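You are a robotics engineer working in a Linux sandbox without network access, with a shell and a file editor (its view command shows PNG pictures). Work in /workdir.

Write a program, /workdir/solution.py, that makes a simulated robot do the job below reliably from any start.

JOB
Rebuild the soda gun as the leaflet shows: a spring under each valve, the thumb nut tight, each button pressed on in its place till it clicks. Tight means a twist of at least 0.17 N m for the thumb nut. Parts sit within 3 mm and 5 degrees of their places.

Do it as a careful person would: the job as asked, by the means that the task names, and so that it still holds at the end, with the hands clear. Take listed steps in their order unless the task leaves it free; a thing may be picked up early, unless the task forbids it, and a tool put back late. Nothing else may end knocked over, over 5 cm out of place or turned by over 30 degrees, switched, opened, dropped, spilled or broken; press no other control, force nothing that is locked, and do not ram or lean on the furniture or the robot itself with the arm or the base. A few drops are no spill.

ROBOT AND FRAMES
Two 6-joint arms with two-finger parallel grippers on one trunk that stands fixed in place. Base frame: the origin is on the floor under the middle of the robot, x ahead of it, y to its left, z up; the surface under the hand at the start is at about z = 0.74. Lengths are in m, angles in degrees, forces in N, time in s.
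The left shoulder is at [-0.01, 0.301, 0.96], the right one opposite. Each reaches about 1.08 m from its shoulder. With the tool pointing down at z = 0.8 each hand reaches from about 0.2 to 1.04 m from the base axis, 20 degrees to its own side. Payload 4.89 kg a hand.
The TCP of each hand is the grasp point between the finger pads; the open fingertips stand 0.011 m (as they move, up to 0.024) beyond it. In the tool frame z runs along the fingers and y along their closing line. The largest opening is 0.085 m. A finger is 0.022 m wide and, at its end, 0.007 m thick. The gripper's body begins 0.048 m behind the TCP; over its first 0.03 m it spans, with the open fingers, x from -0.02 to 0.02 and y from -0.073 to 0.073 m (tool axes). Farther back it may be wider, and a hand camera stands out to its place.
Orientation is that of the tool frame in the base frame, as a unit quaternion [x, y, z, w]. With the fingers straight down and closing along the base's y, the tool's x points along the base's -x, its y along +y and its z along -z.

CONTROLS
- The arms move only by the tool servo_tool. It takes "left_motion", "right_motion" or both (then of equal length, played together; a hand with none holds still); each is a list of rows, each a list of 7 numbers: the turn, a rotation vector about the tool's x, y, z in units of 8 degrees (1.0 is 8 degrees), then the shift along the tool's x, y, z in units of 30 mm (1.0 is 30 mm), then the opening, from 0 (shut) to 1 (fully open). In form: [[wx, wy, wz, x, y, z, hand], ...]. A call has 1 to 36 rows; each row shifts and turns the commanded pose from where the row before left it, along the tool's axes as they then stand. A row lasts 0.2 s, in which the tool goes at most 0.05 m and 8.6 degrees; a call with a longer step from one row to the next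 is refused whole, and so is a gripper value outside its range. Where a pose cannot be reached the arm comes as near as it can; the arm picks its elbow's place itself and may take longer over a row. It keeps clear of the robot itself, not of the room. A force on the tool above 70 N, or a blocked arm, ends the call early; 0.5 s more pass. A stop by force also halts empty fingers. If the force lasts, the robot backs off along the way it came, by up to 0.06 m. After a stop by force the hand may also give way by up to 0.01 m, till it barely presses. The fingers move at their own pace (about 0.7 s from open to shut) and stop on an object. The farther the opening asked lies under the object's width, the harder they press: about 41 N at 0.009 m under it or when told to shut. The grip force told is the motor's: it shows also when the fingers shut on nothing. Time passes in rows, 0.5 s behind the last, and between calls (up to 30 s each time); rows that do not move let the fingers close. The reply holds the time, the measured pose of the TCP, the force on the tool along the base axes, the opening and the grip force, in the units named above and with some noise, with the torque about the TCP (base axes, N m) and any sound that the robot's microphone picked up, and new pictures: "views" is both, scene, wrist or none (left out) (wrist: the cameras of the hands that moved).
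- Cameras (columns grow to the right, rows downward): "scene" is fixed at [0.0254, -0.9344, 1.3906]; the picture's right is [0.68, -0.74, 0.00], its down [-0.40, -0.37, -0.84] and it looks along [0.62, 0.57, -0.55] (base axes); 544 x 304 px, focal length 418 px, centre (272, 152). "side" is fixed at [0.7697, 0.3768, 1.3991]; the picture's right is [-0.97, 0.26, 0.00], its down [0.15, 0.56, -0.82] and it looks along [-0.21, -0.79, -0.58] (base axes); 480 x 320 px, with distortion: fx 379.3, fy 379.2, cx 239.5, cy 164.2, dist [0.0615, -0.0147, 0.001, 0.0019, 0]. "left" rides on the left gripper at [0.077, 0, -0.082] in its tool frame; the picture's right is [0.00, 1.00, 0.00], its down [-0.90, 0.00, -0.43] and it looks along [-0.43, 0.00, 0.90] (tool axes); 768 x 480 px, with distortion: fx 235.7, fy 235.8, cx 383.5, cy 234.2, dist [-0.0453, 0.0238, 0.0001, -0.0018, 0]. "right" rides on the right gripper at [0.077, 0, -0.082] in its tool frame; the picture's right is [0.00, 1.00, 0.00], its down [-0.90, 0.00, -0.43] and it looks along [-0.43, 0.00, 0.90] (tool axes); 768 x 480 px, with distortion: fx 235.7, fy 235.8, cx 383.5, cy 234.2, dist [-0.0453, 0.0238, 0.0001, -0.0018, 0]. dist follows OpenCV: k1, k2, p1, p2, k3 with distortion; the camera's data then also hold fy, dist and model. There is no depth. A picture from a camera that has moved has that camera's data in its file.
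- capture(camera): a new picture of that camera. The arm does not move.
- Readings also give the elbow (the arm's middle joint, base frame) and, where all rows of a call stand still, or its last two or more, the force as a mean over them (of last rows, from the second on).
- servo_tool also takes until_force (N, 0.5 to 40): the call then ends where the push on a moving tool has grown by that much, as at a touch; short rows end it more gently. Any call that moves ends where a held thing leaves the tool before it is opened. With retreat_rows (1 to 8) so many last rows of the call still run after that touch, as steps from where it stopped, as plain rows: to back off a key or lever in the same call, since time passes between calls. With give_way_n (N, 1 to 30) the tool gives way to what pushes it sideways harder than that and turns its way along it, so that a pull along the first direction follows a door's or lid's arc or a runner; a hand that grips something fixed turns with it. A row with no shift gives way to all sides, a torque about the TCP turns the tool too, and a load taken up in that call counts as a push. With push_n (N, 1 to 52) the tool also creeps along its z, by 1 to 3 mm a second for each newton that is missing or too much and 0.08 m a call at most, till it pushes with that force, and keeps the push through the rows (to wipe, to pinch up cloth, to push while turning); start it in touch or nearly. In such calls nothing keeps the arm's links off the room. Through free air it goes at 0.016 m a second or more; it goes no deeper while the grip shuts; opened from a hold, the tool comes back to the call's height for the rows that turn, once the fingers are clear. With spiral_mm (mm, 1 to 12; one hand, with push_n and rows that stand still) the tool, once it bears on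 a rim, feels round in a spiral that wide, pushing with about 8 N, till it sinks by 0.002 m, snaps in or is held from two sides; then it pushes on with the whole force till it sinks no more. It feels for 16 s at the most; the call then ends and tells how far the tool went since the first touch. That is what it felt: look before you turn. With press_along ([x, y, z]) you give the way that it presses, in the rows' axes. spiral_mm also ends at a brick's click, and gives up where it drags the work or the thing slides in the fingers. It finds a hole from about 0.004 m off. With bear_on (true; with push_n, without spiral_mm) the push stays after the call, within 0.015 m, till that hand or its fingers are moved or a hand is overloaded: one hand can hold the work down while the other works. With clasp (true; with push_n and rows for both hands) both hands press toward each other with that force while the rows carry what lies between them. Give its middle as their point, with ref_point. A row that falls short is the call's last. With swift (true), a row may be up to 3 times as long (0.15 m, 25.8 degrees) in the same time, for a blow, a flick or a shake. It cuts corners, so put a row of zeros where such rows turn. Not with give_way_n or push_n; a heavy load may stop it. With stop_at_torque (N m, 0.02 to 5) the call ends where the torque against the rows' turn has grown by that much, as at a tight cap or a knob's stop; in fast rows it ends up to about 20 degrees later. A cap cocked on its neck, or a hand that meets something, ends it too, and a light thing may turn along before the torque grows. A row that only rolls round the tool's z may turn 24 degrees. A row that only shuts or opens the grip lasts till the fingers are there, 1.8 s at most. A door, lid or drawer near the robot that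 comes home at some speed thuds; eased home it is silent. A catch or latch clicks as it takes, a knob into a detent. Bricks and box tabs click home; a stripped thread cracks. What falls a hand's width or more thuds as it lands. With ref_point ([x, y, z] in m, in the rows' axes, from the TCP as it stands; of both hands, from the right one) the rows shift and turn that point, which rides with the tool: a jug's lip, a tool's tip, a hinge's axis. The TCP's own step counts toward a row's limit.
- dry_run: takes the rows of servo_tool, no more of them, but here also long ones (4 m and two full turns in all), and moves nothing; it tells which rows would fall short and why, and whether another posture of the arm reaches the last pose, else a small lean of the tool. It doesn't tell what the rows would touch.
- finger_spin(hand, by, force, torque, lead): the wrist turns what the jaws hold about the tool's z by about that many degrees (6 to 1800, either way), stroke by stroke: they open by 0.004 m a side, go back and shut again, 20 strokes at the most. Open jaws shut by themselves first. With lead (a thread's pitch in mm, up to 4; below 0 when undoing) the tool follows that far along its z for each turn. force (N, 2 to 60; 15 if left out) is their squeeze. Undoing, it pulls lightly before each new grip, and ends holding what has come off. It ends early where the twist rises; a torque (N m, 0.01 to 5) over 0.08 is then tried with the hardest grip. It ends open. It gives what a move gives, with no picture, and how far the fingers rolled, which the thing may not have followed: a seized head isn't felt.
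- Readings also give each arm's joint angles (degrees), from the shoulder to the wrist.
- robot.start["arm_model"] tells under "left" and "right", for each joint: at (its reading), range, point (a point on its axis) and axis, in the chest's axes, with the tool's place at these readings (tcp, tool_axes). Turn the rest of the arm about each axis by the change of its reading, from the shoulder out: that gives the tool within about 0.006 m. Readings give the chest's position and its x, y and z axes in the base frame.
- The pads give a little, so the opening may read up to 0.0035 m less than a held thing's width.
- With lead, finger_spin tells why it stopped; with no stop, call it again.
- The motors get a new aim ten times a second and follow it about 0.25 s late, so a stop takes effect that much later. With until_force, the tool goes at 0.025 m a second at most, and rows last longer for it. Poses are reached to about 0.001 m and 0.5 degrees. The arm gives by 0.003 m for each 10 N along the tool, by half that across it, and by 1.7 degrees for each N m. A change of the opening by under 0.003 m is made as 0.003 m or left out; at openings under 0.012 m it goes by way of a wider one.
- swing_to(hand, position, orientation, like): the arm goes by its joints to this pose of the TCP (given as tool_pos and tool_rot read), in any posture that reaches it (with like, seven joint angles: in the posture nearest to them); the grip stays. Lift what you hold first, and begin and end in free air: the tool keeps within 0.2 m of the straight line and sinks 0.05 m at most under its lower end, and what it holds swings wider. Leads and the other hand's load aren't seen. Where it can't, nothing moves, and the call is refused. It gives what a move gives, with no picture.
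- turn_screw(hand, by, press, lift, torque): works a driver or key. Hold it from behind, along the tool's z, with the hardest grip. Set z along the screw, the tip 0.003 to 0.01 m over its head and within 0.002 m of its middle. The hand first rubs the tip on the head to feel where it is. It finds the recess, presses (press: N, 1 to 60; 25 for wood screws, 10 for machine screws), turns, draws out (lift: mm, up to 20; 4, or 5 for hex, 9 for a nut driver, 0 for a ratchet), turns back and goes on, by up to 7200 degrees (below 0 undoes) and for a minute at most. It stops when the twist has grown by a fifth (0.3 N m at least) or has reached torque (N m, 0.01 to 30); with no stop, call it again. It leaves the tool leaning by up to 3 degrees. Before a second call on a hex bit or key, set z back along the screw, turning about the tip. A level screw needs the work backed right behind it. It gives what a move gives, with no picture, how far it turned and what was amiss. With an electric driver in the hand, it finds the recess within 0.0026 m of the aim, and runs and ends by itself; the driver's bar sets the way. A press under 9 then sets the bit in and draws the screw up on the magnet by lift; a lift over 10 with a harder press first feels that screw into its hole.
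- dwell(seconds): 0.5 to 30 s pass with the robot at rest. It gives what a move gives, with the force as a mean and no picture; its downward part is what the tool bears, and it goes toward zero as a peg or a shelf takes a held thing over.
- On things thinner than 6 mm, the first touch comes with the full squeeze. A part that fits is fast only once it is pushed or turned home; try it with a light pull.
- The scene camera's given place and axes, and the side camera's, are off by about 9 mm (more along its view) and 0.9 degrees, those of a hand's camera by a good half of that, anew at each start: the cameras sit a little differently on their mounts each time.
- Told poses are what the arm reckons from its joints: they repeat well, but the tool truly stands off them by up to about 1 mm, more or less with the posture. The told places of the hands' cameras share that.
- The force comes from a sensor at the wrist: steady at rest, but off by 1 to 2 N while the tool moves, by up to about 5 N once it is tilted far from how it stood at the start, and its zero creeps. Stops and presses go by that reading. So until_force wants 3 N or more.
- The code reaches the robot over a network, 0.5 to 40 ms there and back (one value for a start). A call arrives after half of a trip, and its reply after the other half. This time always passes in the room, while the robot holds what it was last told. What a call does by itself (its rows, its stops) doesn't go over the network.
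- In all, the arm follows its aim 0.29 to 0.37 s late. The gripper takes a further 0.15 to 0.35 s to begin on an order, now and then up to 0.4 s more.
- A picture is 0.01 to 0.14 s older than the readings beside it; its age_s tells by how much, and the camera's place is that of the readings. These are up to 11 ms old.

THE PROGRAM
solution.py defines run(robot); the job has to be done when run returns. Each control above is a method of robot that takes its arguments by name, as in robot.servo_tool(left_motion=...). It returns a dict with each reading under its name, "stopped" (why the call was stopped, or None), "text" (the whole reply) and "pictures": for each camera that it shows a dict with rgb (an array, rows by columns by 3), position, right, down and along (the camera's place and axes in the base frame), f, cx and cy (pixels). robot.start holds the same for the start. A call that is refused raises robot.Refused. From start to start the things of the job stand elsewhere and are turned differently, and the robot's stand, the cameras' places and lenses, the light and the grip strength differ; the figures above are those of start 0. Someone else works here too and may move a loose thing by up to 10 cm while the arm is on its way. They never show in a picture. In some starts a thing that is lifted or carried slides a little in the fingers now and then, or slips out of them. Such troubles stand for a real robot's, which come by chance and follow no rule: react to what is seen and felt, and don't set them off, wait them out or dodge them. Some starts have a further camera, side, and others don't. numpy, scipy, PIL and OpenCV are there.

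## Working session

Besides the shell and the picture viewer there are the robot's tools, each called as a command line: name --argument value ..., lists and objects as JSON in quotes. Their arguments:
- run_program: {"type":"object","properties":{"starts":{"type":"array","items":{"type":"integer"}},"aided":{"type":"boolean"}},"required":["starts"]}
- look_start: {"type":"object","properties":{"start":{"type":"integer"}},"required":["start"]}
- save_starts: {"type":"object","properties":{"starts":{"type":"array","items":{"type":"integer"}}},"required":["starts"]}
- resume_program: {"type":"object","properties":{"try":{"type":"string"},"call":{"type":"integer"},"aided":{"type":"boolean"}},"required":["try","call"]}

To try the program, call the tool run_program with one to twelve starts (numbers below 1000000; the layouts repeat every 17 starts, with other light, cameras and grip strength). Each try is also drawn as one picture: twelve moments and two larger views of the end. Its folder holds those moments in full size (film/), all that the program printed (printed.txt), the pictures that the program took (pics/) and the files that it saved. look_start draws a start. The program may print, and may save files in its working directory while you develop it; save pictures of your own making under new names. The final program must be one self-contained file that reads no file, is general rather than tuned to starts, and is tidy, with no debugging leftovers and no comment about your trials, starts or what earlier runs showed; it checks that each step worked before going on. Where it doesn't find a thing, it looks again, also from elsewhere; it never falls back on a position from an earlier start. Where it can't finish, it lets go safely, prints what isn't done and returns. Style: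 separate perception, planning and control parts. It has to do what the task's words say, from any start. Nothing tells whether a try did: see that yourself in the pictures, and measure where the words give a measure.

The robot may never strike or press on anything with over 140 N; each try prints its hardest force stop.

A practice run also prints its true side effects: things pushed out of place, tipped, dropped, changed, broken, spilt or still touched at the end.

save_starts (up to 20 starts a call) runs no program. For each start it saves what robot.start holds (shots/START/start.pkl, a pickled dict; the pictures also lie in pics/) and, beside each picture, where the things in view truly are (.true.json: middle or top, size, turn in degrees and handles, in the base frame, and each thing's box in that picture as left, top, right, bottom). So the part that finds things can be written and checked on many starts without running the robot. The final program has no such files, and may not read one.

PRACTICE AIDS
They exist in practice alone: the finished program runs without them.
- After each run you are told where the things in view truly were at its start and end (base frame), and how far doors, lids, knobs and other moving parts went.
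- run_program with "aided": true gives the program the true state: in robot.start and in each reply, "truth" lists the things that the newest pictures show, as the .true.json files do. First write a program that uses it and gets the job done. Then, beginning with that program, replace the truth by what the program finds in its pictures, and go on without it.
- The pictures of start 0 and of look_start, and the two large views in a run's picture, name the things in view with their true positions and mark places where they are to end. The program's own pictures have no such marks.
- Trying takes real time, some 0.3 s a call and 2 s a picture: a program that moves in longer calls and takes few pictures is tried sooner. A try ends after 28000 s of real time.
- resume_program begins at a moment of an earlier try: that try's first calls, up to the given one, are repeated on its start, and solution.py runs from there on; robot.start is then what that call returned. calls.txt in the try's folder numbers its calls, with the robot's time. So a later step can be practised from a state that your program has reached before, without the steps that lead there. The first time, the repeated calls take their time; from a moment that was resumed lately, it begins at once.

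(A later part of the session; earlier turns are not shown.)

```bash
cd /workdir && cat src/00_head.py src/10_view.py src/12_scene.py
```

```text
"""Rebuild the soda gun with the right arm and its hand camera.

The file has four parts: the dimensions of the things, perception (pictures to
poses), planning (reach, clearance, routes, grasps) and control (the arm and the
steps of the leaflet).  Lengths are in metres, angles in degrees.
"""
from collections import Counter
from contextlib import suppress
from dataclasses import dataclass, field, replace
from functools import cached_property, partial
from itertools import product

import cv2
import numpy as np
from scipy import ndimage as ndi
from scipy.optimize import least_squares
from scipy.spatial import cKDTree
from scipy.spatial.transform import Rotation

# ======================================================================
# Dimensions
# ======================================================================
UP = np.array([0.0, 0.0, 1.0])
TABLE_Z = 0.74

# The gun's frame: origin on its top face amid the bores, x toward the handle, z up.
GUN_HEIGHT = 0.085
BORES = np.array([[x, y, 0.0] for y in (0.014, -0.014) for x in (0.026, 0.0, -0.026)])
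BORE_RADIUS = 0.0066
STUD = np.array([0.061, 0.0, 0.0])
STUD_HEIGHT = 0.017
GUN_BOXES = [((-0.045, -0.030, -0.085), (0.078, 0.030, 0.0)),        # head and nozzle
             ((0.078, -0.024, -0.085), (0.212, 0.024, 0.0)),         # handle
             ((0.018, -0.038, -0.085), (0.042, 0.038, -0.008)),      # front fork of the stand
             ((0.150, -0.029, -0.085), (0.178, 0.029, -0.008)),      # rear fork
             ((0.057, -0.004, 0.0), (0.065, 0.004, STUD_HEIGHT))]    # stud
GUN_FOOT = ((-0.064, -0.044, -0.085), (0.212, 0.044, -0.080))
GUN_FITTINGS = ((-0.034, -0.022, 0.0), (0.074, 0.022, 0.022))

# The plate's frame is the gun's once the plate is on; its origin is on its top face.
PLATE_HOLES = np.vstack([BORES, STUD])
PLATE_HOLE_RADIUS = 0.0036
PLATE_ENDS = (-0.044, 0.073)
PLATE_WIDTH = 0.058
PLATE_THICKNESS = 0.005
PLATE_REST = 0.014      # the height of the block on which it lies at first
PLATE_SEAT = 0.0055     # its top face over the gun's once it is on

# The small parts as stacks of cylinders (radius, from, to) along their axes.
SHAPES = {"spring": [(0.006, 0.0, 0.016)],
          "spool": [(0.006, 0.0, 0.013), (0.003, 0.013, 0.028)],
          "nut": [(0.006, 0.0, 0.005), (0.0125, 0.005, 0.016)],
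          "button": [(0.008, 0.0, 0.014)]}
STEM_TOP, NUT_TOP, BUTTON_TOP = 0.016, 0.022, 0.021     # of the fitted parts, over the gun's top face
NUT_ENTRY = 0.005       # how far the nut sinks onto the stud before its thread bites
SPOOL_RINGS = (0.0035, 0.0095)
# The buttons in the order of BORES, as on the leaflet.
BUTTONS = ("red", "yellow", "white", "orange", "green", "blue")
BUTTON_HUES = {"red": 2.0, "orange": 25.0, "yellow": 48.0, "green": 129.0, "blue": 220.0}
# The steps of the leaflet: what goes on, and at which bore.
STEPS = ([(name, k) for name in ("spring", "spool") for k in range(6)] + [("plate", None), ("nut", None)]
         + [(colour, k) for k, colour in enumerate(BUTTONS)])

LEAFLET_LEAN = 57.0

# The rack's frame: origin amid its top face, x along it.
RACK_SIZE = (0.253, 0.084, 0.012)
RACK_BOX = (-np.array(RACK_SIZE) * [0.5, 0.5, 1], np.array(RACK_SIZE) * [0.5, 0.5, 0])
DIMPLES = np.array([[0.044 * (k - 2.5), y, -0.004] for k in range(6) for y in (-0.024, 0.024)])
DIMPLE_RADIUS = 0.0063

# The hand, in the tool's frame.
CAMERA_PLACE = np.array([0.0768, 0.0, -0.0817])
CAMERA_AXES = np.array([[0.0, -0.9029, -0.4298], [1.0, 0.0, 0.0], [0.0, -0.4298, 0.9029]])
FREE_SIGHT = (-17.0, 30.0)      # from the picture's edge to the fingertips, off the tool's z
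MAX_OPENING = 0.085
PAD_HALF_WIDTH = 0.011

# The right arm, in the base frame.
SHOULDER = np.array([0.06, -0.42, 0.96])
NEAREST_X = 0.31
UPPER_ARM, FOREARM = 0.425, 0.392
WRIST_SIDE, WRIST_LINK, WRIST_LENGTH = 0.134, 0.0997, 0.242
LINK_RADII = (0.045, 0.045, 0.045, 0.062)       # the three pieces of the wrist, and the forearm


def fingertip(opening):
    """How far the fingertips stand beyond the TCP: the fingers swing on 57.5 mm links."""
    return np.sqrt(0.0575 ** 2 - (opening / 2 - 0.0055) ** 2) - 0.0334


def unit(vector):
    return vector / np.linalg.norm(vector)


def heading(yaw):
    return np.array([np.cos(np.radians(yaw)), np.sin(np.radians(yaw)), 0.0])


def bearing(vector):
    return float(np.degrees(np.arctan2(vector[1], vector[0])))


def wrap(angle):
    return (angle + 180.0) % 360.0 - 180.0


def turn_about(axis, angle):
    return Rotation.from_rotvec(np.radians(angle) * np.asarray(axis, float)).as_matrix()


class Frame:
    """A rigid frame: axes in the columns of R, origin at p."""

    def __init__(self, R, p):
        self.R, self.p = np.array(R, float), np.array(p, float)

    @classmethod
    def level(cls, p, yaw):
        return cls(turn_about(UP, yaw), p)

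    @property
    def yaw(self):
        return bearing(self.R[:, 0])

    def world(self, points):
        return np.asarray(points, float) @ self.R.T + self.p

    def local(self, points):
        return (np.asarray(points, float) - self.p) @ self.R


class Pose(Frame):
    """A pose of the tool with a level closing line.

    At yaw 0 the camera is on the robot's side of the hand; a positive pitch
    leans the hand so that the camera rises.
    """

    def __init__(self, p, spin=0.0, pitch=0.0):
        self.spin, self.pitch = float(spin), float(pitch)
        super().__init__(turn_about(UP, spin) @ turn_about((0, 1, 0), 180.0 + pitch), p)

    def moved(self, shift):
        return Pose(self.p + shift, self.spin, self.pitch)

    def toward(self, other, share):
        return Pose(self.p + share * (other.p - self.p), self.spin + share * (other.spin - self.spin),
                    self.pitch + share * (other.pitch - self.pitch))


# ======================================================================
# Perception
# ======================================================================
@dataclass
class Calibration:
    """What has to be learnt about the hand camera at each start."""
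    offset: np.ndarray = field(default_factory=lambda: np.zeros(3))    # of its told place from the arm's
    mount: np.ndarray = field(default_factory=lambda: np.zeros(6))     # rotation vector and shift
    white: np.ndarray = field(default_factory=lambda: np.ones(3))      # gains that make the table grey


class View:
    """One picture of the hand camera, with the camera's corrected pose."""

    def __init__(self, picture, opening, calibration):
        self.rgb = (np.asarray(picture["rgb"]) * calibration.white).astype(np.float32)
        self.gray = self.rgb.mean(axis=2)
        self.picture, self.opening = picture, opening
        self.focal = np.array([picture["f"], picture.get("fy", picture["f"])], float)
        self.centre = np.array([picture["cx"], picture["cy"]], float)
        self.dist = np.array(picture.get("dist", np.zeros(5)), float)
        axes = np.array([picture["right"], picture["down"], picture["along"]], float).T
        self.told = Frame(Rotation.from_matrix(axes).as_matrix(), np.array(picture["position"]) - calibration.offset)
        turn = self.told.R @ Rotation.from_matrix(CAMERA_AXES).as_matrix().T
        self.tool = Frame(turn, self.told.p - turn @ CAMERA_PLACE)
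        self.correct(calibration.mount)

    def correct(self, correction):
        """Apply the mount's error: a rotation vector and a shift, in the camera's axes."""
        self.camera = Frame(self.told.R @ Rotation.from_rotvec(correction[:3]).as_matrix(),
                            self.told.world(correction[3:]))
        return self

    @cached_property
    def edges(self):
        layers = zip(tones(self.rgb, 30), (0.8, 1.1, 1.1), (1.0, 0.6, 0.3))
        return edge_field([cv2.GaussianBlur(layer, (0, 0), blur) * gain for layer, blur, gain in layers])

    def scale(self, point):
        """Pixels per metre at a point."""
        return self.focal[0] / max(self.camera.local(point)[2], 0.02)

    def project(self, points):
        q = self.camera.local(points)
        depth = np.maximum(q[..., 2], 1e-3)
        x, y = np.clip(q[..., 0] / depth, -3, 3), np.clip(q[..., 1] / depth, -3, 3)
        k1, k2, p1, p2, k3 = self.dist
        r = x * x + y * y
        gain = 1 + r * (k1 + r * (k2 + r * k3))
        bent = np.stack([x * gain + 2 * p1 * x * y + p2 * (r + 2 * x * x),
                         y * gain + p1 * (r + 2 * y * y) + 2 * p2 * x * y], axis=-1)
        return bent * self.focal + self.centre

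    def rays(self, pixels):
        matrix = np.array([[self.focal[0], 0, self.centre[0]], [0, self.focal[1], self.centre[1]], [0, 0, 1]])
        flat = cv2.undistortPointsIter(np.asarray(pixels, float).reshape(-1, 1, 2), matrix, self.dist,
                                       None, None, (cv2.TERM_CRITERIA_COUNT, 30, 0)).reshape(-1, 2)
        return np.c_[flat, np.ones(len(flat))] @ self.camera.R.T

    def at_height(self, point, z):
        """Where the line of sight through a point meets the level z."""
        ray = np.asarray(point) - self.camera.p
        return self.camera.p + ray * ((z - self.camera.p[2]) / ray[..., 2:])

    def sample(self, points, image=None, interpolation=cv2.INTER_CUBIC):
        """The picture's values at a two-dimensional array of points in space."""
        pixels = self.project(points).astype(np.float32)
        return cv2.remap(self.gray if image is None else image, pixels[..., 0], pixels[..., 1], interpolation)

    def outline(self, corners):
        """The convex hull of some points, as a polygon in the picture."""
        return cv2.convexHull(np.round(self.project(corners)).astype(np.int32))

    def visible(self, grid, solids=()):
        """Which points of a level grid are in the picture and behind neither the hand nor a convex solid."""
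        mask = np.ones(self.gray.shape, np.uint8)
        for points in hand_silhouette(self.opening):
            cv2.fillConvexPoly(mask, self.outline(self.tool.world(points)), 0)
        mask[[0, -1], :] = mask[:, [0, -1]] = 0
        seen = self.sample(grid, cv2.erode(mask, np.ones((7, 7), np.uint8)), cv2.INTER_NEAREST)
        for corners in solids:
            corners = np.minimum(corners, [np.inf, np.inf, self.camera.p[2] - 0.02])
            paint(seen, grid, self.at_height(corners, grid[0, 0, 2]), 0)
        return seen > 0


def box_corners(low, high):
    return np.array([[x, y, z] for x in (low[0], high[0]) for y in (low[1], high[1]) for z in (low[2], high[2])])


def hand_silhouette(opening):
    """Convex pieces of the gripper that the hand camera sees, in the tool's frame."""
    inner, tip = opening / 2, fingertip(opening)
    pieces = [box_corners((-0.02, -0.045, -0.075), (0.022, 0.045, -0.046))]
    for side in (1, -1):
        pad = box_corners((-0.011, inner, tip - 0.040), (0.011, inner + 0.014, tip))
        link = np.vstack([box_corners((-0.015, inner - 0.002, tip - 0.052), (0.015, inner + 0.034, tip - 0.038)),
                          box_corners((-0.019, 0.006, -0.072), (0.020, 0.078, -0.066))])
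        pieces += [pad * [1, side, 1], link * [1, side, 1]]
    return pieces


def level_grid(centre, half, step):
    """A level square grid of points about a centre."""
    ticks = np.arange(-round(half / step), round(half / step) + 1) * step
    return np.stack(np.meshgrid(ticks, ticks, [0.0], indexing="ij"), axis=-1)[:, :, 0] + centre


def paint(image, grid, points, value):
    """Fill the convex hull of some points in an image that is laid out like a level grid."""
    cells = (np.asarray(points)[:, :2] - grid[0, 0, :2]) / (grid[1, 0, 0] - grid[0, 0, 0])
    hull = cv2.convexHull(np.round(16 * cells[:, ::-1].clip(-5000, 5000)).astype(np.int32))
    return cv2.fillConvexPoly(image, hull, value, cv2.LINE_8, 4)


def fit_hole(view, centre, radius, search, normal=UP):
    """Middle and contrast of a dark round hole near `centre`, in the plane through it."""
    across = unit(np.cross(normal, [0.6, 0.8, 0.1]))
    angles = np.linspace(0, 2 * np.pi, 40, endpoint=False)
    spokes = np.outer(np.cos(angles), across) + np.outer(np.sin(angles), np.cross(normal, across))
    centre = np.array(centre, float)
    for reach in (search, 0.001, 0.0008):
        radii = radius + np.arange(-reach, reach, 1e-4)
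        profile = view.sample(centre + radii[None, :, None] * spokes[:, None, :])
        profile = ndi.uniform_filter1d(profile, 3, axis=0, mode="wrap")
        slope = ndi.gaussian_filter1d(profile, 3, axis=1, order=1, mode="nearest")
        edge = radii[slope.argmax(axis=1)]
        design = np.c_[np.cos(angles), np.sin(angles), np.ones(len(angles))]
        fit = least_squares(lambda q: design @ q - edge, [0, 0, radius], loss="soft_l1", f_scale=1e-4)
        centre += fit.x[0] * across + fit.x[1] * np.cross(normal, across)
    return centre, float(np.median(np.abs(fit.fun)))


def fit_level_frame(model, seen):
    """The level frame that best carries model points onto seen ones."""
    a, b = model - model.mean(axis=0), seen - seen.mean(axis=0)
    yaw = np.degrees(np.arctan2(np.sum(a[:, 0] * b[:, 1] - a[:, 1] * b[:, 0]), np.sum(a[:, :2] * b[:, :2])))
    frame = Frame.level(np.zeros(3), yaw)
    return Frame(frame.R, seen.mean(axis=0) - frame.world(model.mean(axis=0)))


def match_holes(view, grid, holes, radius, solids=()):
    """Search a level grid for a pattern of dark holes; returns (score, frame)."""
    step = grid[1, 0, 0] - grid[0, 0, 0]
    picture = np.log(ndi.gaussian_filter(view.sample(grid), 0.0007 / step).clip(0) + 6)
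    span = int(np.ceil((radius + 0.004) / step))
    x, y = np.mgrid[-span:span + 1, -span:span + 1] * step
    distance = np.hypot(x, y)
    inside = (distance < 0.8 * radius).astype(np.float32)
    ring = (distance > radius + 0.0007) & (distance < radius + 0.0037)
    sectors = [(ring & (x * a > 0) & (y * b > 0)).astype(np.float32) for a in (1, -1) for b in (1, -1)]
    darkness = (np.min([cv2.filter2D(picture, -1, k / k.sum()) for k in sectors], axis=0)
                - cv2.filter2D(picture, -1, inside / inside.sum()))
    darkness *= view.visible(grid, solids)
    darkness = np.sqrt(darkness.clip(0, 1.0)).astype(np.float32)
    best = (0.0, None)
    for yaw in np.arange(0, 360, 3.0):
        shifts = Frame.level(np.zeros(3), yaw).world(holes)[:, :2] / step
        layers = [cv2.warpAffine(darkness, np.float32([[1, 0, -j], [0, 1, -i]]), darkness.shape[::-1])
                  for i, j in shifts]
        score = 0.5 * (np.mean(layers, axis=0) + np.min(layers, axis=0))
        peak = np.unravel_index(score.argmax(), score.shape)
        if score[peak] > best[0]:
            best = (float(score[peak]), Frame.level(grid[peak], yaw))
    return best


def find_gun(view, near, half):
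    """The gun's frame from its six empty bores, or None."""
    grid = level_grid([near[0], near[1], TABLE_Z + GUN_HEIGHT], half, 0.0015)
    score, gun = match_holes(view, grid, BORES, BORE_RADIUS)
    if score < 0.5:
        return None
    lane = np.array([[[x, y, 0.0] for x in np.linspace(0.09, 0.17, 9)] for y in (-0.008, 0.0, 0.008)])
    ahead, behind = (np.median(view.sample(gun.world(lane * [sign, 1, 1]))) for sign in (1, -1))
    if ahead > behind:
        gun = Frame.level(gun.p, gun.yaw + 180)
    return fit_level_frame(BORES, np.array([fit_hole(view, b, BORE_RADIUS, 0.003)[0] for b in gun.world(BORES)]))


def bore_pixels(view, gun, reach):
    """Where the middles of the six bores lie in a picture, or None if they are not all clear."""
    shifts = np.concatenate([level_grid(UP * z, reach, 0.001).reshape(-1, 1, 3)
                             for z in np.linspace(-reach, reach, 7)])
    rim = np.array([heading(angle) for angle in range(0, 360, 30)]) * BORE_RADIUS
    inner, outer = (np.log(view.sample(gun.world((BORES[:, None] + k * rim).reshape(-1, 3) + shifts)).clip(0) + 6)
                    for k in (0.75, 1.25))
    shift = shifts[np.argmax((outer - inner).mean(axis=1)), 0]
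    fits = [fit_hole(view, bore, BORE_RADIUS, 0.0016) for bore in gun.world(BORES + shift)]
    if max(scatter for _, scatter in fits) > 0.0005:
        return None
    return view.project(np.array([centre for centre, _ in fits]))


def calibrate(views, gun):
    """The camera mount's error and the gun's frame from pictures of the bores at several turns.

    The height of the gun's top face is taken as known.  Returns the correction,
    the frame and the residual in pixels.
    """
    def frame(q):
        return Frame.level(gun.p + [q[6], q[7], 0.0], gun.yaw + np.degrees(q[8]))

    def residual(q, seen):
        bores = frame(q).world(BORES)
        misses = [(view.correct(q[:6]).project(bores) - pixels).ravel() for view, pixels in seen]
        return np.concatenate(misses + [5 * q[:3], 10 * q[3:6]])

    guess, error = np.zeros(9), np.inf
    for reach in (0.016, 0.004):
        seen = [(view, bore_pixels(view.correct(guess[:6]), frame(guess), reach)) for view in views]
        seen = [(view, pixels) for view, pixels in seen if pixels is not None]
        if len(seen) < 4:
            return guess[:6], frame(guess), np.inf
        fit = least_squares(residual, guess, args=(seen,), x_scale=1e-3, loss="soft_l1", f_scale=0.3)
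        guess, error = fit.x, float(np.sqrt(np.mean(fit.fun ** 2)))
    return guess[:6], frame(guess), error


def white_balance(views, gun):
    """Gains that make the table in front of the gun neutral grey."""
    grid = level_grid(gun.world([0.05, 0.0, -GUN_HEIGHT]), 0.15, 0.003)
    colours = np.vstack([view.sample(grid, view.rgb)[view.visible(grid, gun_solids(gun))] for view in views])
    tint = np.median((colours + 1) / (colours + 1).mean(axis=1, keepdims=True), axis=0)
    return 110.0 / np.median(colours) / tint


def gun_solids(gun, margin=0.003):
    return [gun.world(box_corners(np.array(low) - margin, np.array(high) + margin)) for low, high in GUN_BOXES]


def tones(rgb, floor=8):
    """Log brightness, warmth (red over blue) and greenness of white-balanced colours."""
    red, green, blue = np.moveaxis(np.log(rgb.clip(0) + floor), -1, 0)
    return np.log(rgb.clip(0).mean(axis=-1) + floor), red - blue, 2 * green - red - blue


def mosaic(views, grid, solids=()):
    """Colours of a level grid, each from the nearest view that sees it, and where any view does."""
    rgb, nearest = np.zeros(grid.shape, np.float32), np.full(grid.shape[:2], np.inf)
    for view in views:
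        distance = np.where(view.visible(grid, solids), np.linalg.norm(grid - view.camera.p, axis=-1), np.inf)
        better = distance < nearest
        rgb[better], nearest[better] = view.sample(grid, view.rgb)[better], distance[better]
    seen = np.isfinite(nearest)
    rgb[~seen] = np.median(rgb[seen]) if seen.any() else 0
    return rgb, seen


def fuse(views, grid, solids, measure):
    """The mean of each view's map of a level grid, in which near views count most; and where it is known."""
    total, weights = np.zeros((2, *grid.shape[:2]))
    for view in views:
        weight = view.visible(grid, solids) / np.linalg.norm(grid - view.camera.p, axis=-1) ** 6
        total += weight * measure(view)
        weights += weight
    return total / np.maximum(weights, 1e-9), weights > 0


def find_leaflets(views, gun):
    """The cream cards that stand on the table: for each a frame amid its lower edge, and its width."""
    grid = level_grid([gun.p[0] + 0.2, gun.p[1] + 0.2, TABLE_Z + 0.003], 0.7, 0.003)
    rgb, seen = mosaic(views, grid, gun_solids(gun))
    light, warmth, _ = tones(cv2.GaussianBlur(rgb, (0, 0), 1))
    card = seen & (warmth > 0.06) & (warmth < 0.3) & (light > np.log(100))
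    card = ndi.binary_opening(ndi.binary_closing(card, iterations=1), np.ones((3, 3)))
    labels, count = ndi.label(card)
    leaflets = []
    for label in 1 + np.flatnonzero(np.bincount(labels.ravel())[1:] > 1500):
        points = grid[labels == label]
        fronts = []
        for yaw in np.arange(-40, 40.1, 0.5):
            depth = points @ heading(yaw)
            edges = depth.min() + np.arange(-0.008, 0.06, 0.001)
            nearer = np.searchsorted(np.sort(depth), edges)
            step = nearer[16:] - 2 * nearer[8:-8] + nearer[:-16]
            fronts.append((step.max(), yaw, edges[8 + step.argmax()]))
        _, yaw, edge = max(fronts)
        along = points[np.abs(points @ heading(yaw) - edge - 0.009) < 0.009] @ heading(yaw + 90)
        low, high = np.percentile(along, [0.5, 99.5])
        middle = heading(yaw) * (edge - 0.002) + heading(yaw + 90) * (low + high) / 2 + UP * TABLE_Z
        if high - low > 0.15 and middle[0] < gun.p[0] + 0.4:
            leaflets.append((Frame.level(middle, yaw), high - low + 0.008))
    return leaflets


def leaflet_solid(frame, width, margin=0.003):
    """The corners of a leaflet on its stand, in pairs from side to side."""
    height = width / np.sqrt(2) * np.sin(np.radians(LEAFLET_LEAN))
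    depth = height / np.tan(np.radians(LEAFLET_LEAN))
    section = [(-margin, 0.0), (-margin, 0.006), (depth - margin, height + 0.006), (depth + 0.02, 0.0)]
    return frame.world([[x, side * (width / 2 + margin), z] for x, z in section for side in (1, -1)])


def find_rack(views, gun, solids):
    """The frame of the flat black rack, by its outline, or None."""
    grid = level_grid([*gun.world([0.05, -0.12, 0])[:2], TABLE_Z + RACK_SIZE[2]], 0.36, 0.002)

    def slope(view, axis):
        light = cv2.GaussianBlur(np.log(view.sample(grid).clip(0) + 8), (0, 0), 0.8)
        return np.tanh(np.gradient(light, axis=axis) / 0.1)

    slopes = [fuse(views, grid, solids, partial(slope, axis=axis))[0] for axis in (0, 1)]
    half = np.array(RACK_SIZE[:2]) / 2
    sides = [(np.linspace(half * [a, b], half * [c, d], round(half[int(a == c)] / 0.001)), [(a + c) / 2, (b + d) / 2])
             for a, b, c, d in ((1, -1, 1, 1), (-1, -1, -1, 1), (-1, 1, 1, 1), (-1, -1, 1, -1))]
    points = np.vstack([line for line, _ in sides])
    normals = np.vstack([np.tile(normal, (len(line), 1)) for line, normal in sides])
    best = (0.25, None)
    for yaw in np.arange(0, 180, 1.5):
        turn = turn_about(UP, yaw)[:2, :2]
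        cells = tuple(np.round(points @ turn.T / 0.002).astype(int).T + 75)
        score = 0
        for axis in (0, 1):
            kernel = np.zeros((151, 151), np.float32)
            np.add.at(kernel, cells, normals @ turn[axis] / len(points))
            score = score + cv2.filter2D(slopes[axis], -1, kernel, borderType=cv2.BORDER_CONSTANT)
        peak = np.unravel_index(score.argmax(), score.shape)
        if score[peak] > best[0]:
            best = (float(score[peak]), Frame.level(grid[peak], yaw))
    return best[1] and refit_rack(views, best[1], solids)


def refit_rack(views, rack, solids):
    """The rack's frame, made exact by the rims of its dimples."""
    grid = level_grid(rack.p, 0.14, 0.001)
    edges, _ = fuse(views, grid, solids, lambda view: ndi.gaussian_gradient_magnitude(view.sample(grid), 0.8))
    rims = np.array([dimple + DIMPLE_RADIUS * heading(angle) for dimple in DIMPLES for angle in range(0, 360, 20)])

    def strength(frame):
        cells = (frame.world(rims) - grid[0, 0])[:, :2] / 0.001
        return np.sqrt(ndi.map_coordinates(edges, cells.T, order=1)).mean()

    places = level_grid(rack.p, 0.007, 0.001).reshape(-1, 3)
    return max((Frame.level(place, rack.yaw + turn) for place in places for turn in np.arange(-3, 3.1, 0.5)),
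               key=strength)


def find_plate(views, solids, levels=(TABLE_Z + PLATE_REST, TABLE_Z)):
    """The frame of the button plate from its seven holes, as it lies at about one of some levels, or None."""
    matches = []
    for level in levels:
        for view in views:
            centre = view.at_height(view.camera.world([0.0, -0.25, 1.0]), level + PLATE_THICKNESS)
            grid = level_grid(centre, 0.18, 0.0013)
            matches.append((*match_holes(view, grid, PLATE_HOLES, PLATE_HOLE_RADIUS, solids), view))
        for score, frame, view in sorted(matches, key=lambda match: -match[0])[:4]:
            plate = score > 0.25 and refit_plate(view, frame)
            if plate and min(levels) - 0.005 < plate.p[2] - PLATE_THICKNESS < max(levels) + 0.009:
                return plate
    return None


def plate_pose(view, start, seen, stiffness):
    """The frame near another that puts the plate's holes where they are seen; stiffness keeps it level."""
    def frame(q):
        return Frame(Rotation.from_rotvec(q[3:]).as_matrix() @ start.R, start.p + q[:3])

    def residual(q):
        return np.r_[(view.project(frame(q).world(PLATE_HOLES)) - pixels).ravel(), stiffness * frame(q).R[:2, 2]]

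    pixels = view.project(seen)
    fit = least_squares(residual, np.zeros(6), x_scale=[1, 1, 1, 20, 20, 20], loss="soft_l1", f_scale=0.7)
    return frame(fit.x), np.abs(fit.fun[:-2]).max() / view.scale(start.p)


def refit_plate(view, plate):
    """The plate's exact frame, level if that fits, from one picture of its holes; None if they don't fit."""
    for search in (0.003, 0.003, 0.0015):
        holes = [fit_hole(view, hole, PLATE_HOLE_RADIUS, search, plate.R[:, 2]) for hole in plate.world(PLATE_HOLES)]
        seen = np.array([centre for centre, _ in holes])
        plate, miss = plate_pose(view, plate, seen, 2.0)
    level, level_miss = plate_pose(view, Frame.level(plate.p, plate.yaw), seen, 1000.0)
    if max(scatter for _, scatter in holes) > 0.0002:
        return None
    return level if level_miss < 0.00035 else plate if miss < 0.00035 else None


def plate_box(depth, margin=0.0):
    return ((PLATE_ENDS[0] - margin, -PLATE_WIDTH / 2 - margin, -depth),
            (PLATE_ENDS[1] + margin, PLATE_WIDTH / 2 + margin, 0.0))
```

```bash
cd /workdir && cat src/14_parts.py
```

```text
# The match below which something is no part of a kind, and the one above which it surely is.
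SCORE_RANGE = {"spring": (0.42, 0.58), "spool": (0.5, 0.62), "nut": (0.56, 0.76), "button": (0.6, 0.76),
               "white": (0.46, 0.66)}


@dataclass(eq=False)
class Part:
    """A small loose part; a button goes by its colour."""
    name: str
    centre: np.ndarray
    axis: np.ndarray = field(default_factory=UP.copy)    # from its foot to its top
    score: float = 0.0

    kind = property(lambda self: "button" if self.name in BUTTONS else self.name)
    length = property(lambda self: SHAPES[self.kind][-1][2])
    body = property(lambda self: max(SHAPES[self.kind]))
    radius = property(lambda self: self.body[0])
    lying = property(lambda self: abs(self.axis[2]) < 0.5)
    upright = property(lambda self: self.axis[2] > 0.5)

    @property
    def doubt(self):
        """From 0 for a sure find to 1 for one that barely counts."""
        least, sure = SCORE_RANGE.get(self.name, SCORE_RANGE[self.kind])
        return (sure - self.score) / (sure - least)

    def along(self, height):
        """The point of its axis at some height over its foot."""
        return self.centre + self.axis * (height - self.length / 2)

    def circle(self, radius, height, count=24):
        across = unit(np.cross(self.axis, [0.6, 0.7, 0.4]))
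        angles = np.linspace(0, 2 * np.pi, count, endpoint=False)[:, None]
        return self.along(height) + radius * (np.cos(angles) * across + np.sin(angles) * np.cross(self.axis, across))

    def resting(self, level, axis):
        """The same part lying or standing on a level."""
        height = self.radius if abs(axis[2]) < 0.5 else self.length / 2
        return replace(self, centre=np.array([*self.centre[:2], level + height]), axis=axis)


def edge_field(layers):
    """Oriented edge strength that saturates at 1, as the three entries of a structure tensor."""
    across, down = ([cv2.Sobel(layer, -1, *order, scale=1 / 8) for layer in layers] for order in ((1, 0), (0, 1)))
    tensor = np.dstack([sum(a * a for a in across), sum(d * d for d in down),
                        2 ** 0.5 * sum(a * d for a, d in zip(across, down))])
    power = tensor[..., 0] + tensor[..., 1] + 1e-12
    slope = np.sqrt(power)
    slope = (slope - 2 * np.percentile(slope[::3, ::3], 30)).clip(0)
    return (tensor * (slope / (slope + 0.025) / power)[..., None]).astype(np.float32)


def draw_part(view, part, origin, size):
    """A shaded sketch of a part and its silhouette, in a square patch of a picture."""
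    canvas, silhouette = np.zeros((2, 4 * size, 4 * size), np.uint8)

    def pixels(points):
        return np.round(16 * ((view.project(points) - origin + 0.5) * 4 - 0.5)).astype(np.int32)

    def fill(image, shade, radius, *heights):
        points = np.vstack([part.circle(radius, height) for height in heights])
        cv2.fillConvexPoly(image, cv2.convexHull(pixels(points)), shade, shift=4)

    def line(shade, width, points):
        width = max(1, round(4 * width * view.scale(part.centre)))
        cv2.polylines(canvas, [pixels(points)], False, shade, width, shift=4)

    sight = view.camera.p - part.centre
    top_first = sight @ part.axis > 0
    for radius, low, high in SHAPES[part.kind][::1 if top_first else -1]:
        fill(silhouette, 255, radius, low, high)
        if part.kind == "spring":
            for height in np.linspace(low + 0.0005, high - 0.0005, 5):
                line(130, 0.0011, part.circle(radius - 0.0006, height)[np.r_[0:24, 0]])
            continue
        end = high if top_first else low
        fill(canvas, 60, radius, low, high)
        for height in SPOOL_RINGS if part.kind == "spool" and low == 0 else ():
            ring = part.circle(radius, height)
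            ring = np.roll(ring, 12 - np.argmax(ring @ sight), axis=0)
            line(0, 0.001, ring[6:19])
        fill(canvas, 90, radius, end)
        if part.kind == "button" and not top_first:
            fill(canvas, 65, 0.005, end)
        if part.kind == "nut" or part.kind == "button" and not top_first:
            fill(canvas, 0, 0.0032, end)
    sketch, silhouette = (cv2.resize(image, (size, size), interpolation=cv2.INTER_AREA).astype(np.float32) / 255
                          for image in (canvas, silhouette))
    return cv2.GaussianBlur(sketch, (0, 0), 1.1), silhouette


def match_part(view, part, shifts):
    """How well a part's edges explain a picture (0 to 1), for each of a grid of shifts."""
    scale = view.scale(part.centre)
    half, reach = int(0.027 * scale) + 4, int(1.6 * np.abs(shifts).max() * scale) + 3
    middle = view.project(part.centre)
    origin = np.round(middle) - half
    sketch, silhouette = draw_part(view, part, origin, 2 * half + 1)
    template = edge_field([sketch])
    window = (ndi.distance_transform_edt(silhouette < 0.5) < 0.003 * scale + 1.5).astype(np.float32)
    cut = np.float32([[1, 0, reach - origin[0]], [0, 1, reach - origin[1]]])
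    patch = cv2.warpAffine(view.edges, cut, (2 * (half + reach) + 1,) * 2, flags=cv2.INTER_NEAREST)
    energy = np.sum(template ** 2)
    overlap = cv2.matchTemplate(patch, template, cv2.TM_CCORR)
    present = cv2.matchTemplate(np.sum(patch ** 2, axis=2), window, cv2.TM_CCORR).clip(0)
    score = overlap / np.sqrt(energy * (present + 0.1 * energy))
    pixels = view.project(part.centre + shifts) - middle + reach
    return ndi.map_coordinates(score, [pixels[..., 1], pixels[..., 0]], order=3, mode="nearest")


def slide_part(views, part, reach):
    """The part shifted on its level to where it best explains the pictures."""
    shifts = level_grid(np.zeros(3), reach, reach / 12)
    weights = np.array([np.linalg.norm(part.centre - view.camera.p) ** -3 for view in views])
    score = sum(weight * match_part(view, part, shifts) for view, weight in zip(views, weights / weights.sum()))
    peak = np.unravel_index(score.argmax(), score.shape)
    return replace(part, centre=part.centre + shifts[peak], score=float(score[peak]))


def socket_darkness(views, button):
    """How much darker the middle of a button's foot is than the face round it, if any picture shows that."""
    facing = [unit(button.centre - view.camera.p) @ button.axis for view in views]
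    if max(facing) < 0.3:
        return 0.18
    view = views[np.argmax(facing)]
    inner, outer = (np.median(view.sample(button.circle(radius, 0.0)[None]).clip(0)) for radius in (0.0015, 0.0063))
    return np.log((outer + 6) / (inner + 6))


def right_way_round(views, part):
    """The part as it is or end for end, whichever the pictures bear out."""
    if part.kind == "spring" or part.kind == "spool" and not part.lying:
        return part
    fits = [slide_part(views, replace(part, axis=sign * part.axis), 0.004) for sign in (1, -1)]
    return max(fits, key=partial(socket_darkness, views) if part.kind == "button" else lambda fit: fit.score)


def fit_standing(views, part, scene):
    for reach in (0.011, 0.004):
        part = slide_part(views, part.resting(scene.level(part.centre, part.radius), UP), reach)
    return right_way_round(views, part)


def fit_lying(views, part, scene):
    level = scene.level(part.centre)
    span = 180 if part.kind in ("spring", "button") else 360
    lying = max((slide_part(views, part.resting(level, heading(yaw)), 0.012) for yaw in range(0, span, 20)),
                key=lambda fit: fit.score)
    yaw = bearing(lying.axis)
    lying = max((slide_part(views, replace(lying, axis=heading(yaw + turn)), 0.003) for turn in range(-12, 13, 3)),
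                key=lambda fit: fit.score)
    return right_way_round(views, lying)


def roundness(view, height):
    """Per pixel: how much there are edges in all directions within a small part's width."""
    blur = 0.0045 * view.focal[0] / (view.camera.p[2] - height)
    xx, yy, xy = np.moveaxis(cv2.GaussianBlur(view.edges, (0, 0), blur), -1, 0)
    return xx + yy - np.sqrt((xx - yy) ** 2 + 2 * xy ** 2)


def names_by_colour(view, point):
    """The parts that have the colour seen about a point."""
    grid = level_grid(point, 0.009, 0.001)
    colours = view.sample(grid, view.rgb)[np.linalg.norm(grid - point, axis=-1) < 0.009].clip(1)
    vividness = np.ptp(np.log(colours + 20), axis=1)
    colour = colours[vividness >= np.percentile(vividness, 80)].mean(axis=0)
    hue, saturation, _ = cv2.cvtColor(np.float32([[colour / 255]]), cv2.COLOR_RGB2HSV)[0, 0]
    warm = 17 < hue < 65
    if saturation > (0.33 if warm else 0.2):
        name = min(BUTTON_HUES, key=lambda name: abs(wrap(hue - BUTTON_HUES[name])))
        if abs(wrap(hue - BUTTON_HUES[name])) > 22:
            return []
        return [name, "nut"] if warm else [name]
    return ["spool", "white"] if warm and saturation > 0.135 else ["spring", "white"]


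def wiriness(view, point):
    """How much more fine detail there is within a spring's width about a point than farther out."""
    scale = view.scale(point)
    blur, half = max(1.0, 0.0006 * scale), int(0.018 * scale) + 6
    patch = cv2.getRectSubPix(view.gray, (2 * half + 1,) * 2, view.project(point).tolist())
    detail = np.abs(ndi.gaussian_laplace(np.log(patch.clip(0) + 30), blur)) * blur ** 2
    radius = np.hypot(*np.mgrid[-half:half + 1, -half:half + 1]) / scale
    return np.percentile(detail[radius < 0.0063], 60) - np.median(detail[(radius > 0.012) & (radius < 0.018)])


def identify(views, point, scene):
    """The part that best explains what some pictures show about a point, or None."""
    fits = [fit_standing(views, Part(name, point), scene) for name in names_by_colour(views[0], point)]
    best = max((fit.score for fit in fits), default=0.0)
    fits += [fit_lying(views, Part(fit.name, point), scene) for fit in fits
             if fit.score > max(0.3, best - 0.15) and best > 0.38]
    fits = [fit for fit in fits
            if fit.name != "spring" or np.median([wiriness(view, fit.centre) for view in views]) > 0.028]
    part = max(fits, key=lambda fit: fit.score - 0.04 * (fit.name == "white") - 0.015 * fit.lying, default=None)
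    return part and slide_part(views, part, 0.0015)


def glints(view, point):
    """Whether something about a point is much brighter than its surroundings."""
    grid = level_grid(point, 0.016, 0.0005)
    gray, inside = view.sample(grid), np.linalg.norm(grid - point, axis=-1) < 0.008
    return np.percentile(gray[inside], 97) > 1.3 * np.median(gray[~inside]) + 5


def spot_parts(views, scene, grid):
    """The small parts on a level grid, on the bench or on the gun, and which of its points could be seen."""
    height = grid[0, 0, 2]
    on_gun = height > scene.gun.p[2]
    solids = [] if on_gun else scene.solids()
    response, seen = fuse(views, grid, solids, lambda view: view.sample(grid, roundness(view, height)))
    peaks = (response == ndi.maximum_filter(response, 9)) & (response > 0.17)
    parts = []
    for point in grid[1:-1, 1:-1][peaks[1:-1, 1:-1]]:
        if scene.on_gun(point) != on_gun or scene.in_clutter(point) or not scene.near < point[0] < scene.far:
            continue
        near = sorted((view for view in views if view.visible(level_grid(point, 0.004, 0.004), solids).all()),
                      key=lambda view: np.linalg.norm(view.camera.p - point))[:3]
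        if not near or (scene.level(point) > TABLE_Z and "spring" in names_by_colour(near[0], point)
                        and not glints(near[0], point)):
            continue
        part = identify(near, point, scene)
        if part and part.doubt < 1:
            parts.append(part)
    parts.sort(key=lambda part: part.doubt)
    return [part for k, part in enumerate(parts)
            if all(np.linalg.norm(part.centre - other.centre) > 0.011 for other in parts[:k])], seen


def spot_on_gun(views, scene, name):
    """The part of some name that is loose on top of the gun, or None."""
    def fitted(part):
        gaps = np.linalg.norm((scene.gun.world(BORES) - part.centre)[:, :2], axis=1)
        return not part.lying and part.kind in ("spring", "spool") and gaps.min() < 0.005

    parts, _ = spot_parts(views, scene, level_grid(scene.gun.world([0.015, 0.0, 0.008]), 0.07, 0.002))
    parts = [identify(views, part.centre, scene) for part in parts if not fitted(part)]
    return min((part for part in parts if part and part.name == name and part.doubt < 1 and not fitted(part)),
               key=lambda part: part.doubt, default=None)


def find_clutter(views, scene, grid):
    """Points on top of the things that are too big for parts and are not known otherwise."""
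    solids = scene.solids(0.008) + [scene.gun.world(box_corners(*GUN_FOOT) * 1.1)]
    if scene.rack:
        solids.append(scene.rack.world(box_corners(*RACK_BOX) * 1.15))
    edges, _ = fuse(views, grid, solids, lambda view: view.sample(grid, view.edges[..., 0] + view.edges[..., 1]))
    colour, _ = fuse(views, grid, solids, lambda view: view.sample(grid, np.hypot(*tones(view.rgb)[1:])))
    labels, _ = ndi.label((edges > 0.5) | (colour > 0.4))
    spans = [max(rows.stop - rows.start, columns.stop - columns.start) for rows, columns in ndi.find_objects(labels)]
    bulky = ndi.binary_opening(colour > 0.4, np.ones((15, 15)))
    long_ones = np.isin(labels, 1 + np.flatnonzero(np.array(spans) > 55))
    heights = np.where(ndi.binary_dilation(bulky, iterations=4) & (labels > 0), 0.045,
                       np.where(long_ones, np.where(colour > 0.4, 0.035, 0.014), 0.0))
    points = np.dstack([grid[..., :2], TABLE_Z + heights])[::2, ::2]
    return points[heights[::2, ::2] > 0]


def bore_signs(view, gun, bore):
    """The brightness of thin bright lines in a bore, and that of its darker parts, as shares of the face round it."""
    grid = level_grid(np.zeros(3), 0.011, 0.0004)
    gray, radius = ndi.gaussian_filter(view.sample(gun.world(grid + bore)), 0.7), np.linalg.norm(grid, axis=-1)
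    lines = ndi.white_tophat(gray, footprint=np.hypot(*np.mgrid[-4:5, -4:5]) < 4.3)
    inside, face = radius < BORE_RADIUS - 0.0007, np.median(gray[(radius > 0.008) & (radius < 0.011)])
    return np.percentile(lines[inside], 97) / face, np.percentile(gray[inside], 30) / face


def bore_holds(view, gun, bore, name):
    """Whether a picture from above shows a glinting spring, or a pale spool, in a bore."""
    lines, darker = bore_signs(view, gun, bore)
    return lines > 0.22 if name == "spring" else darker > 0.85
```

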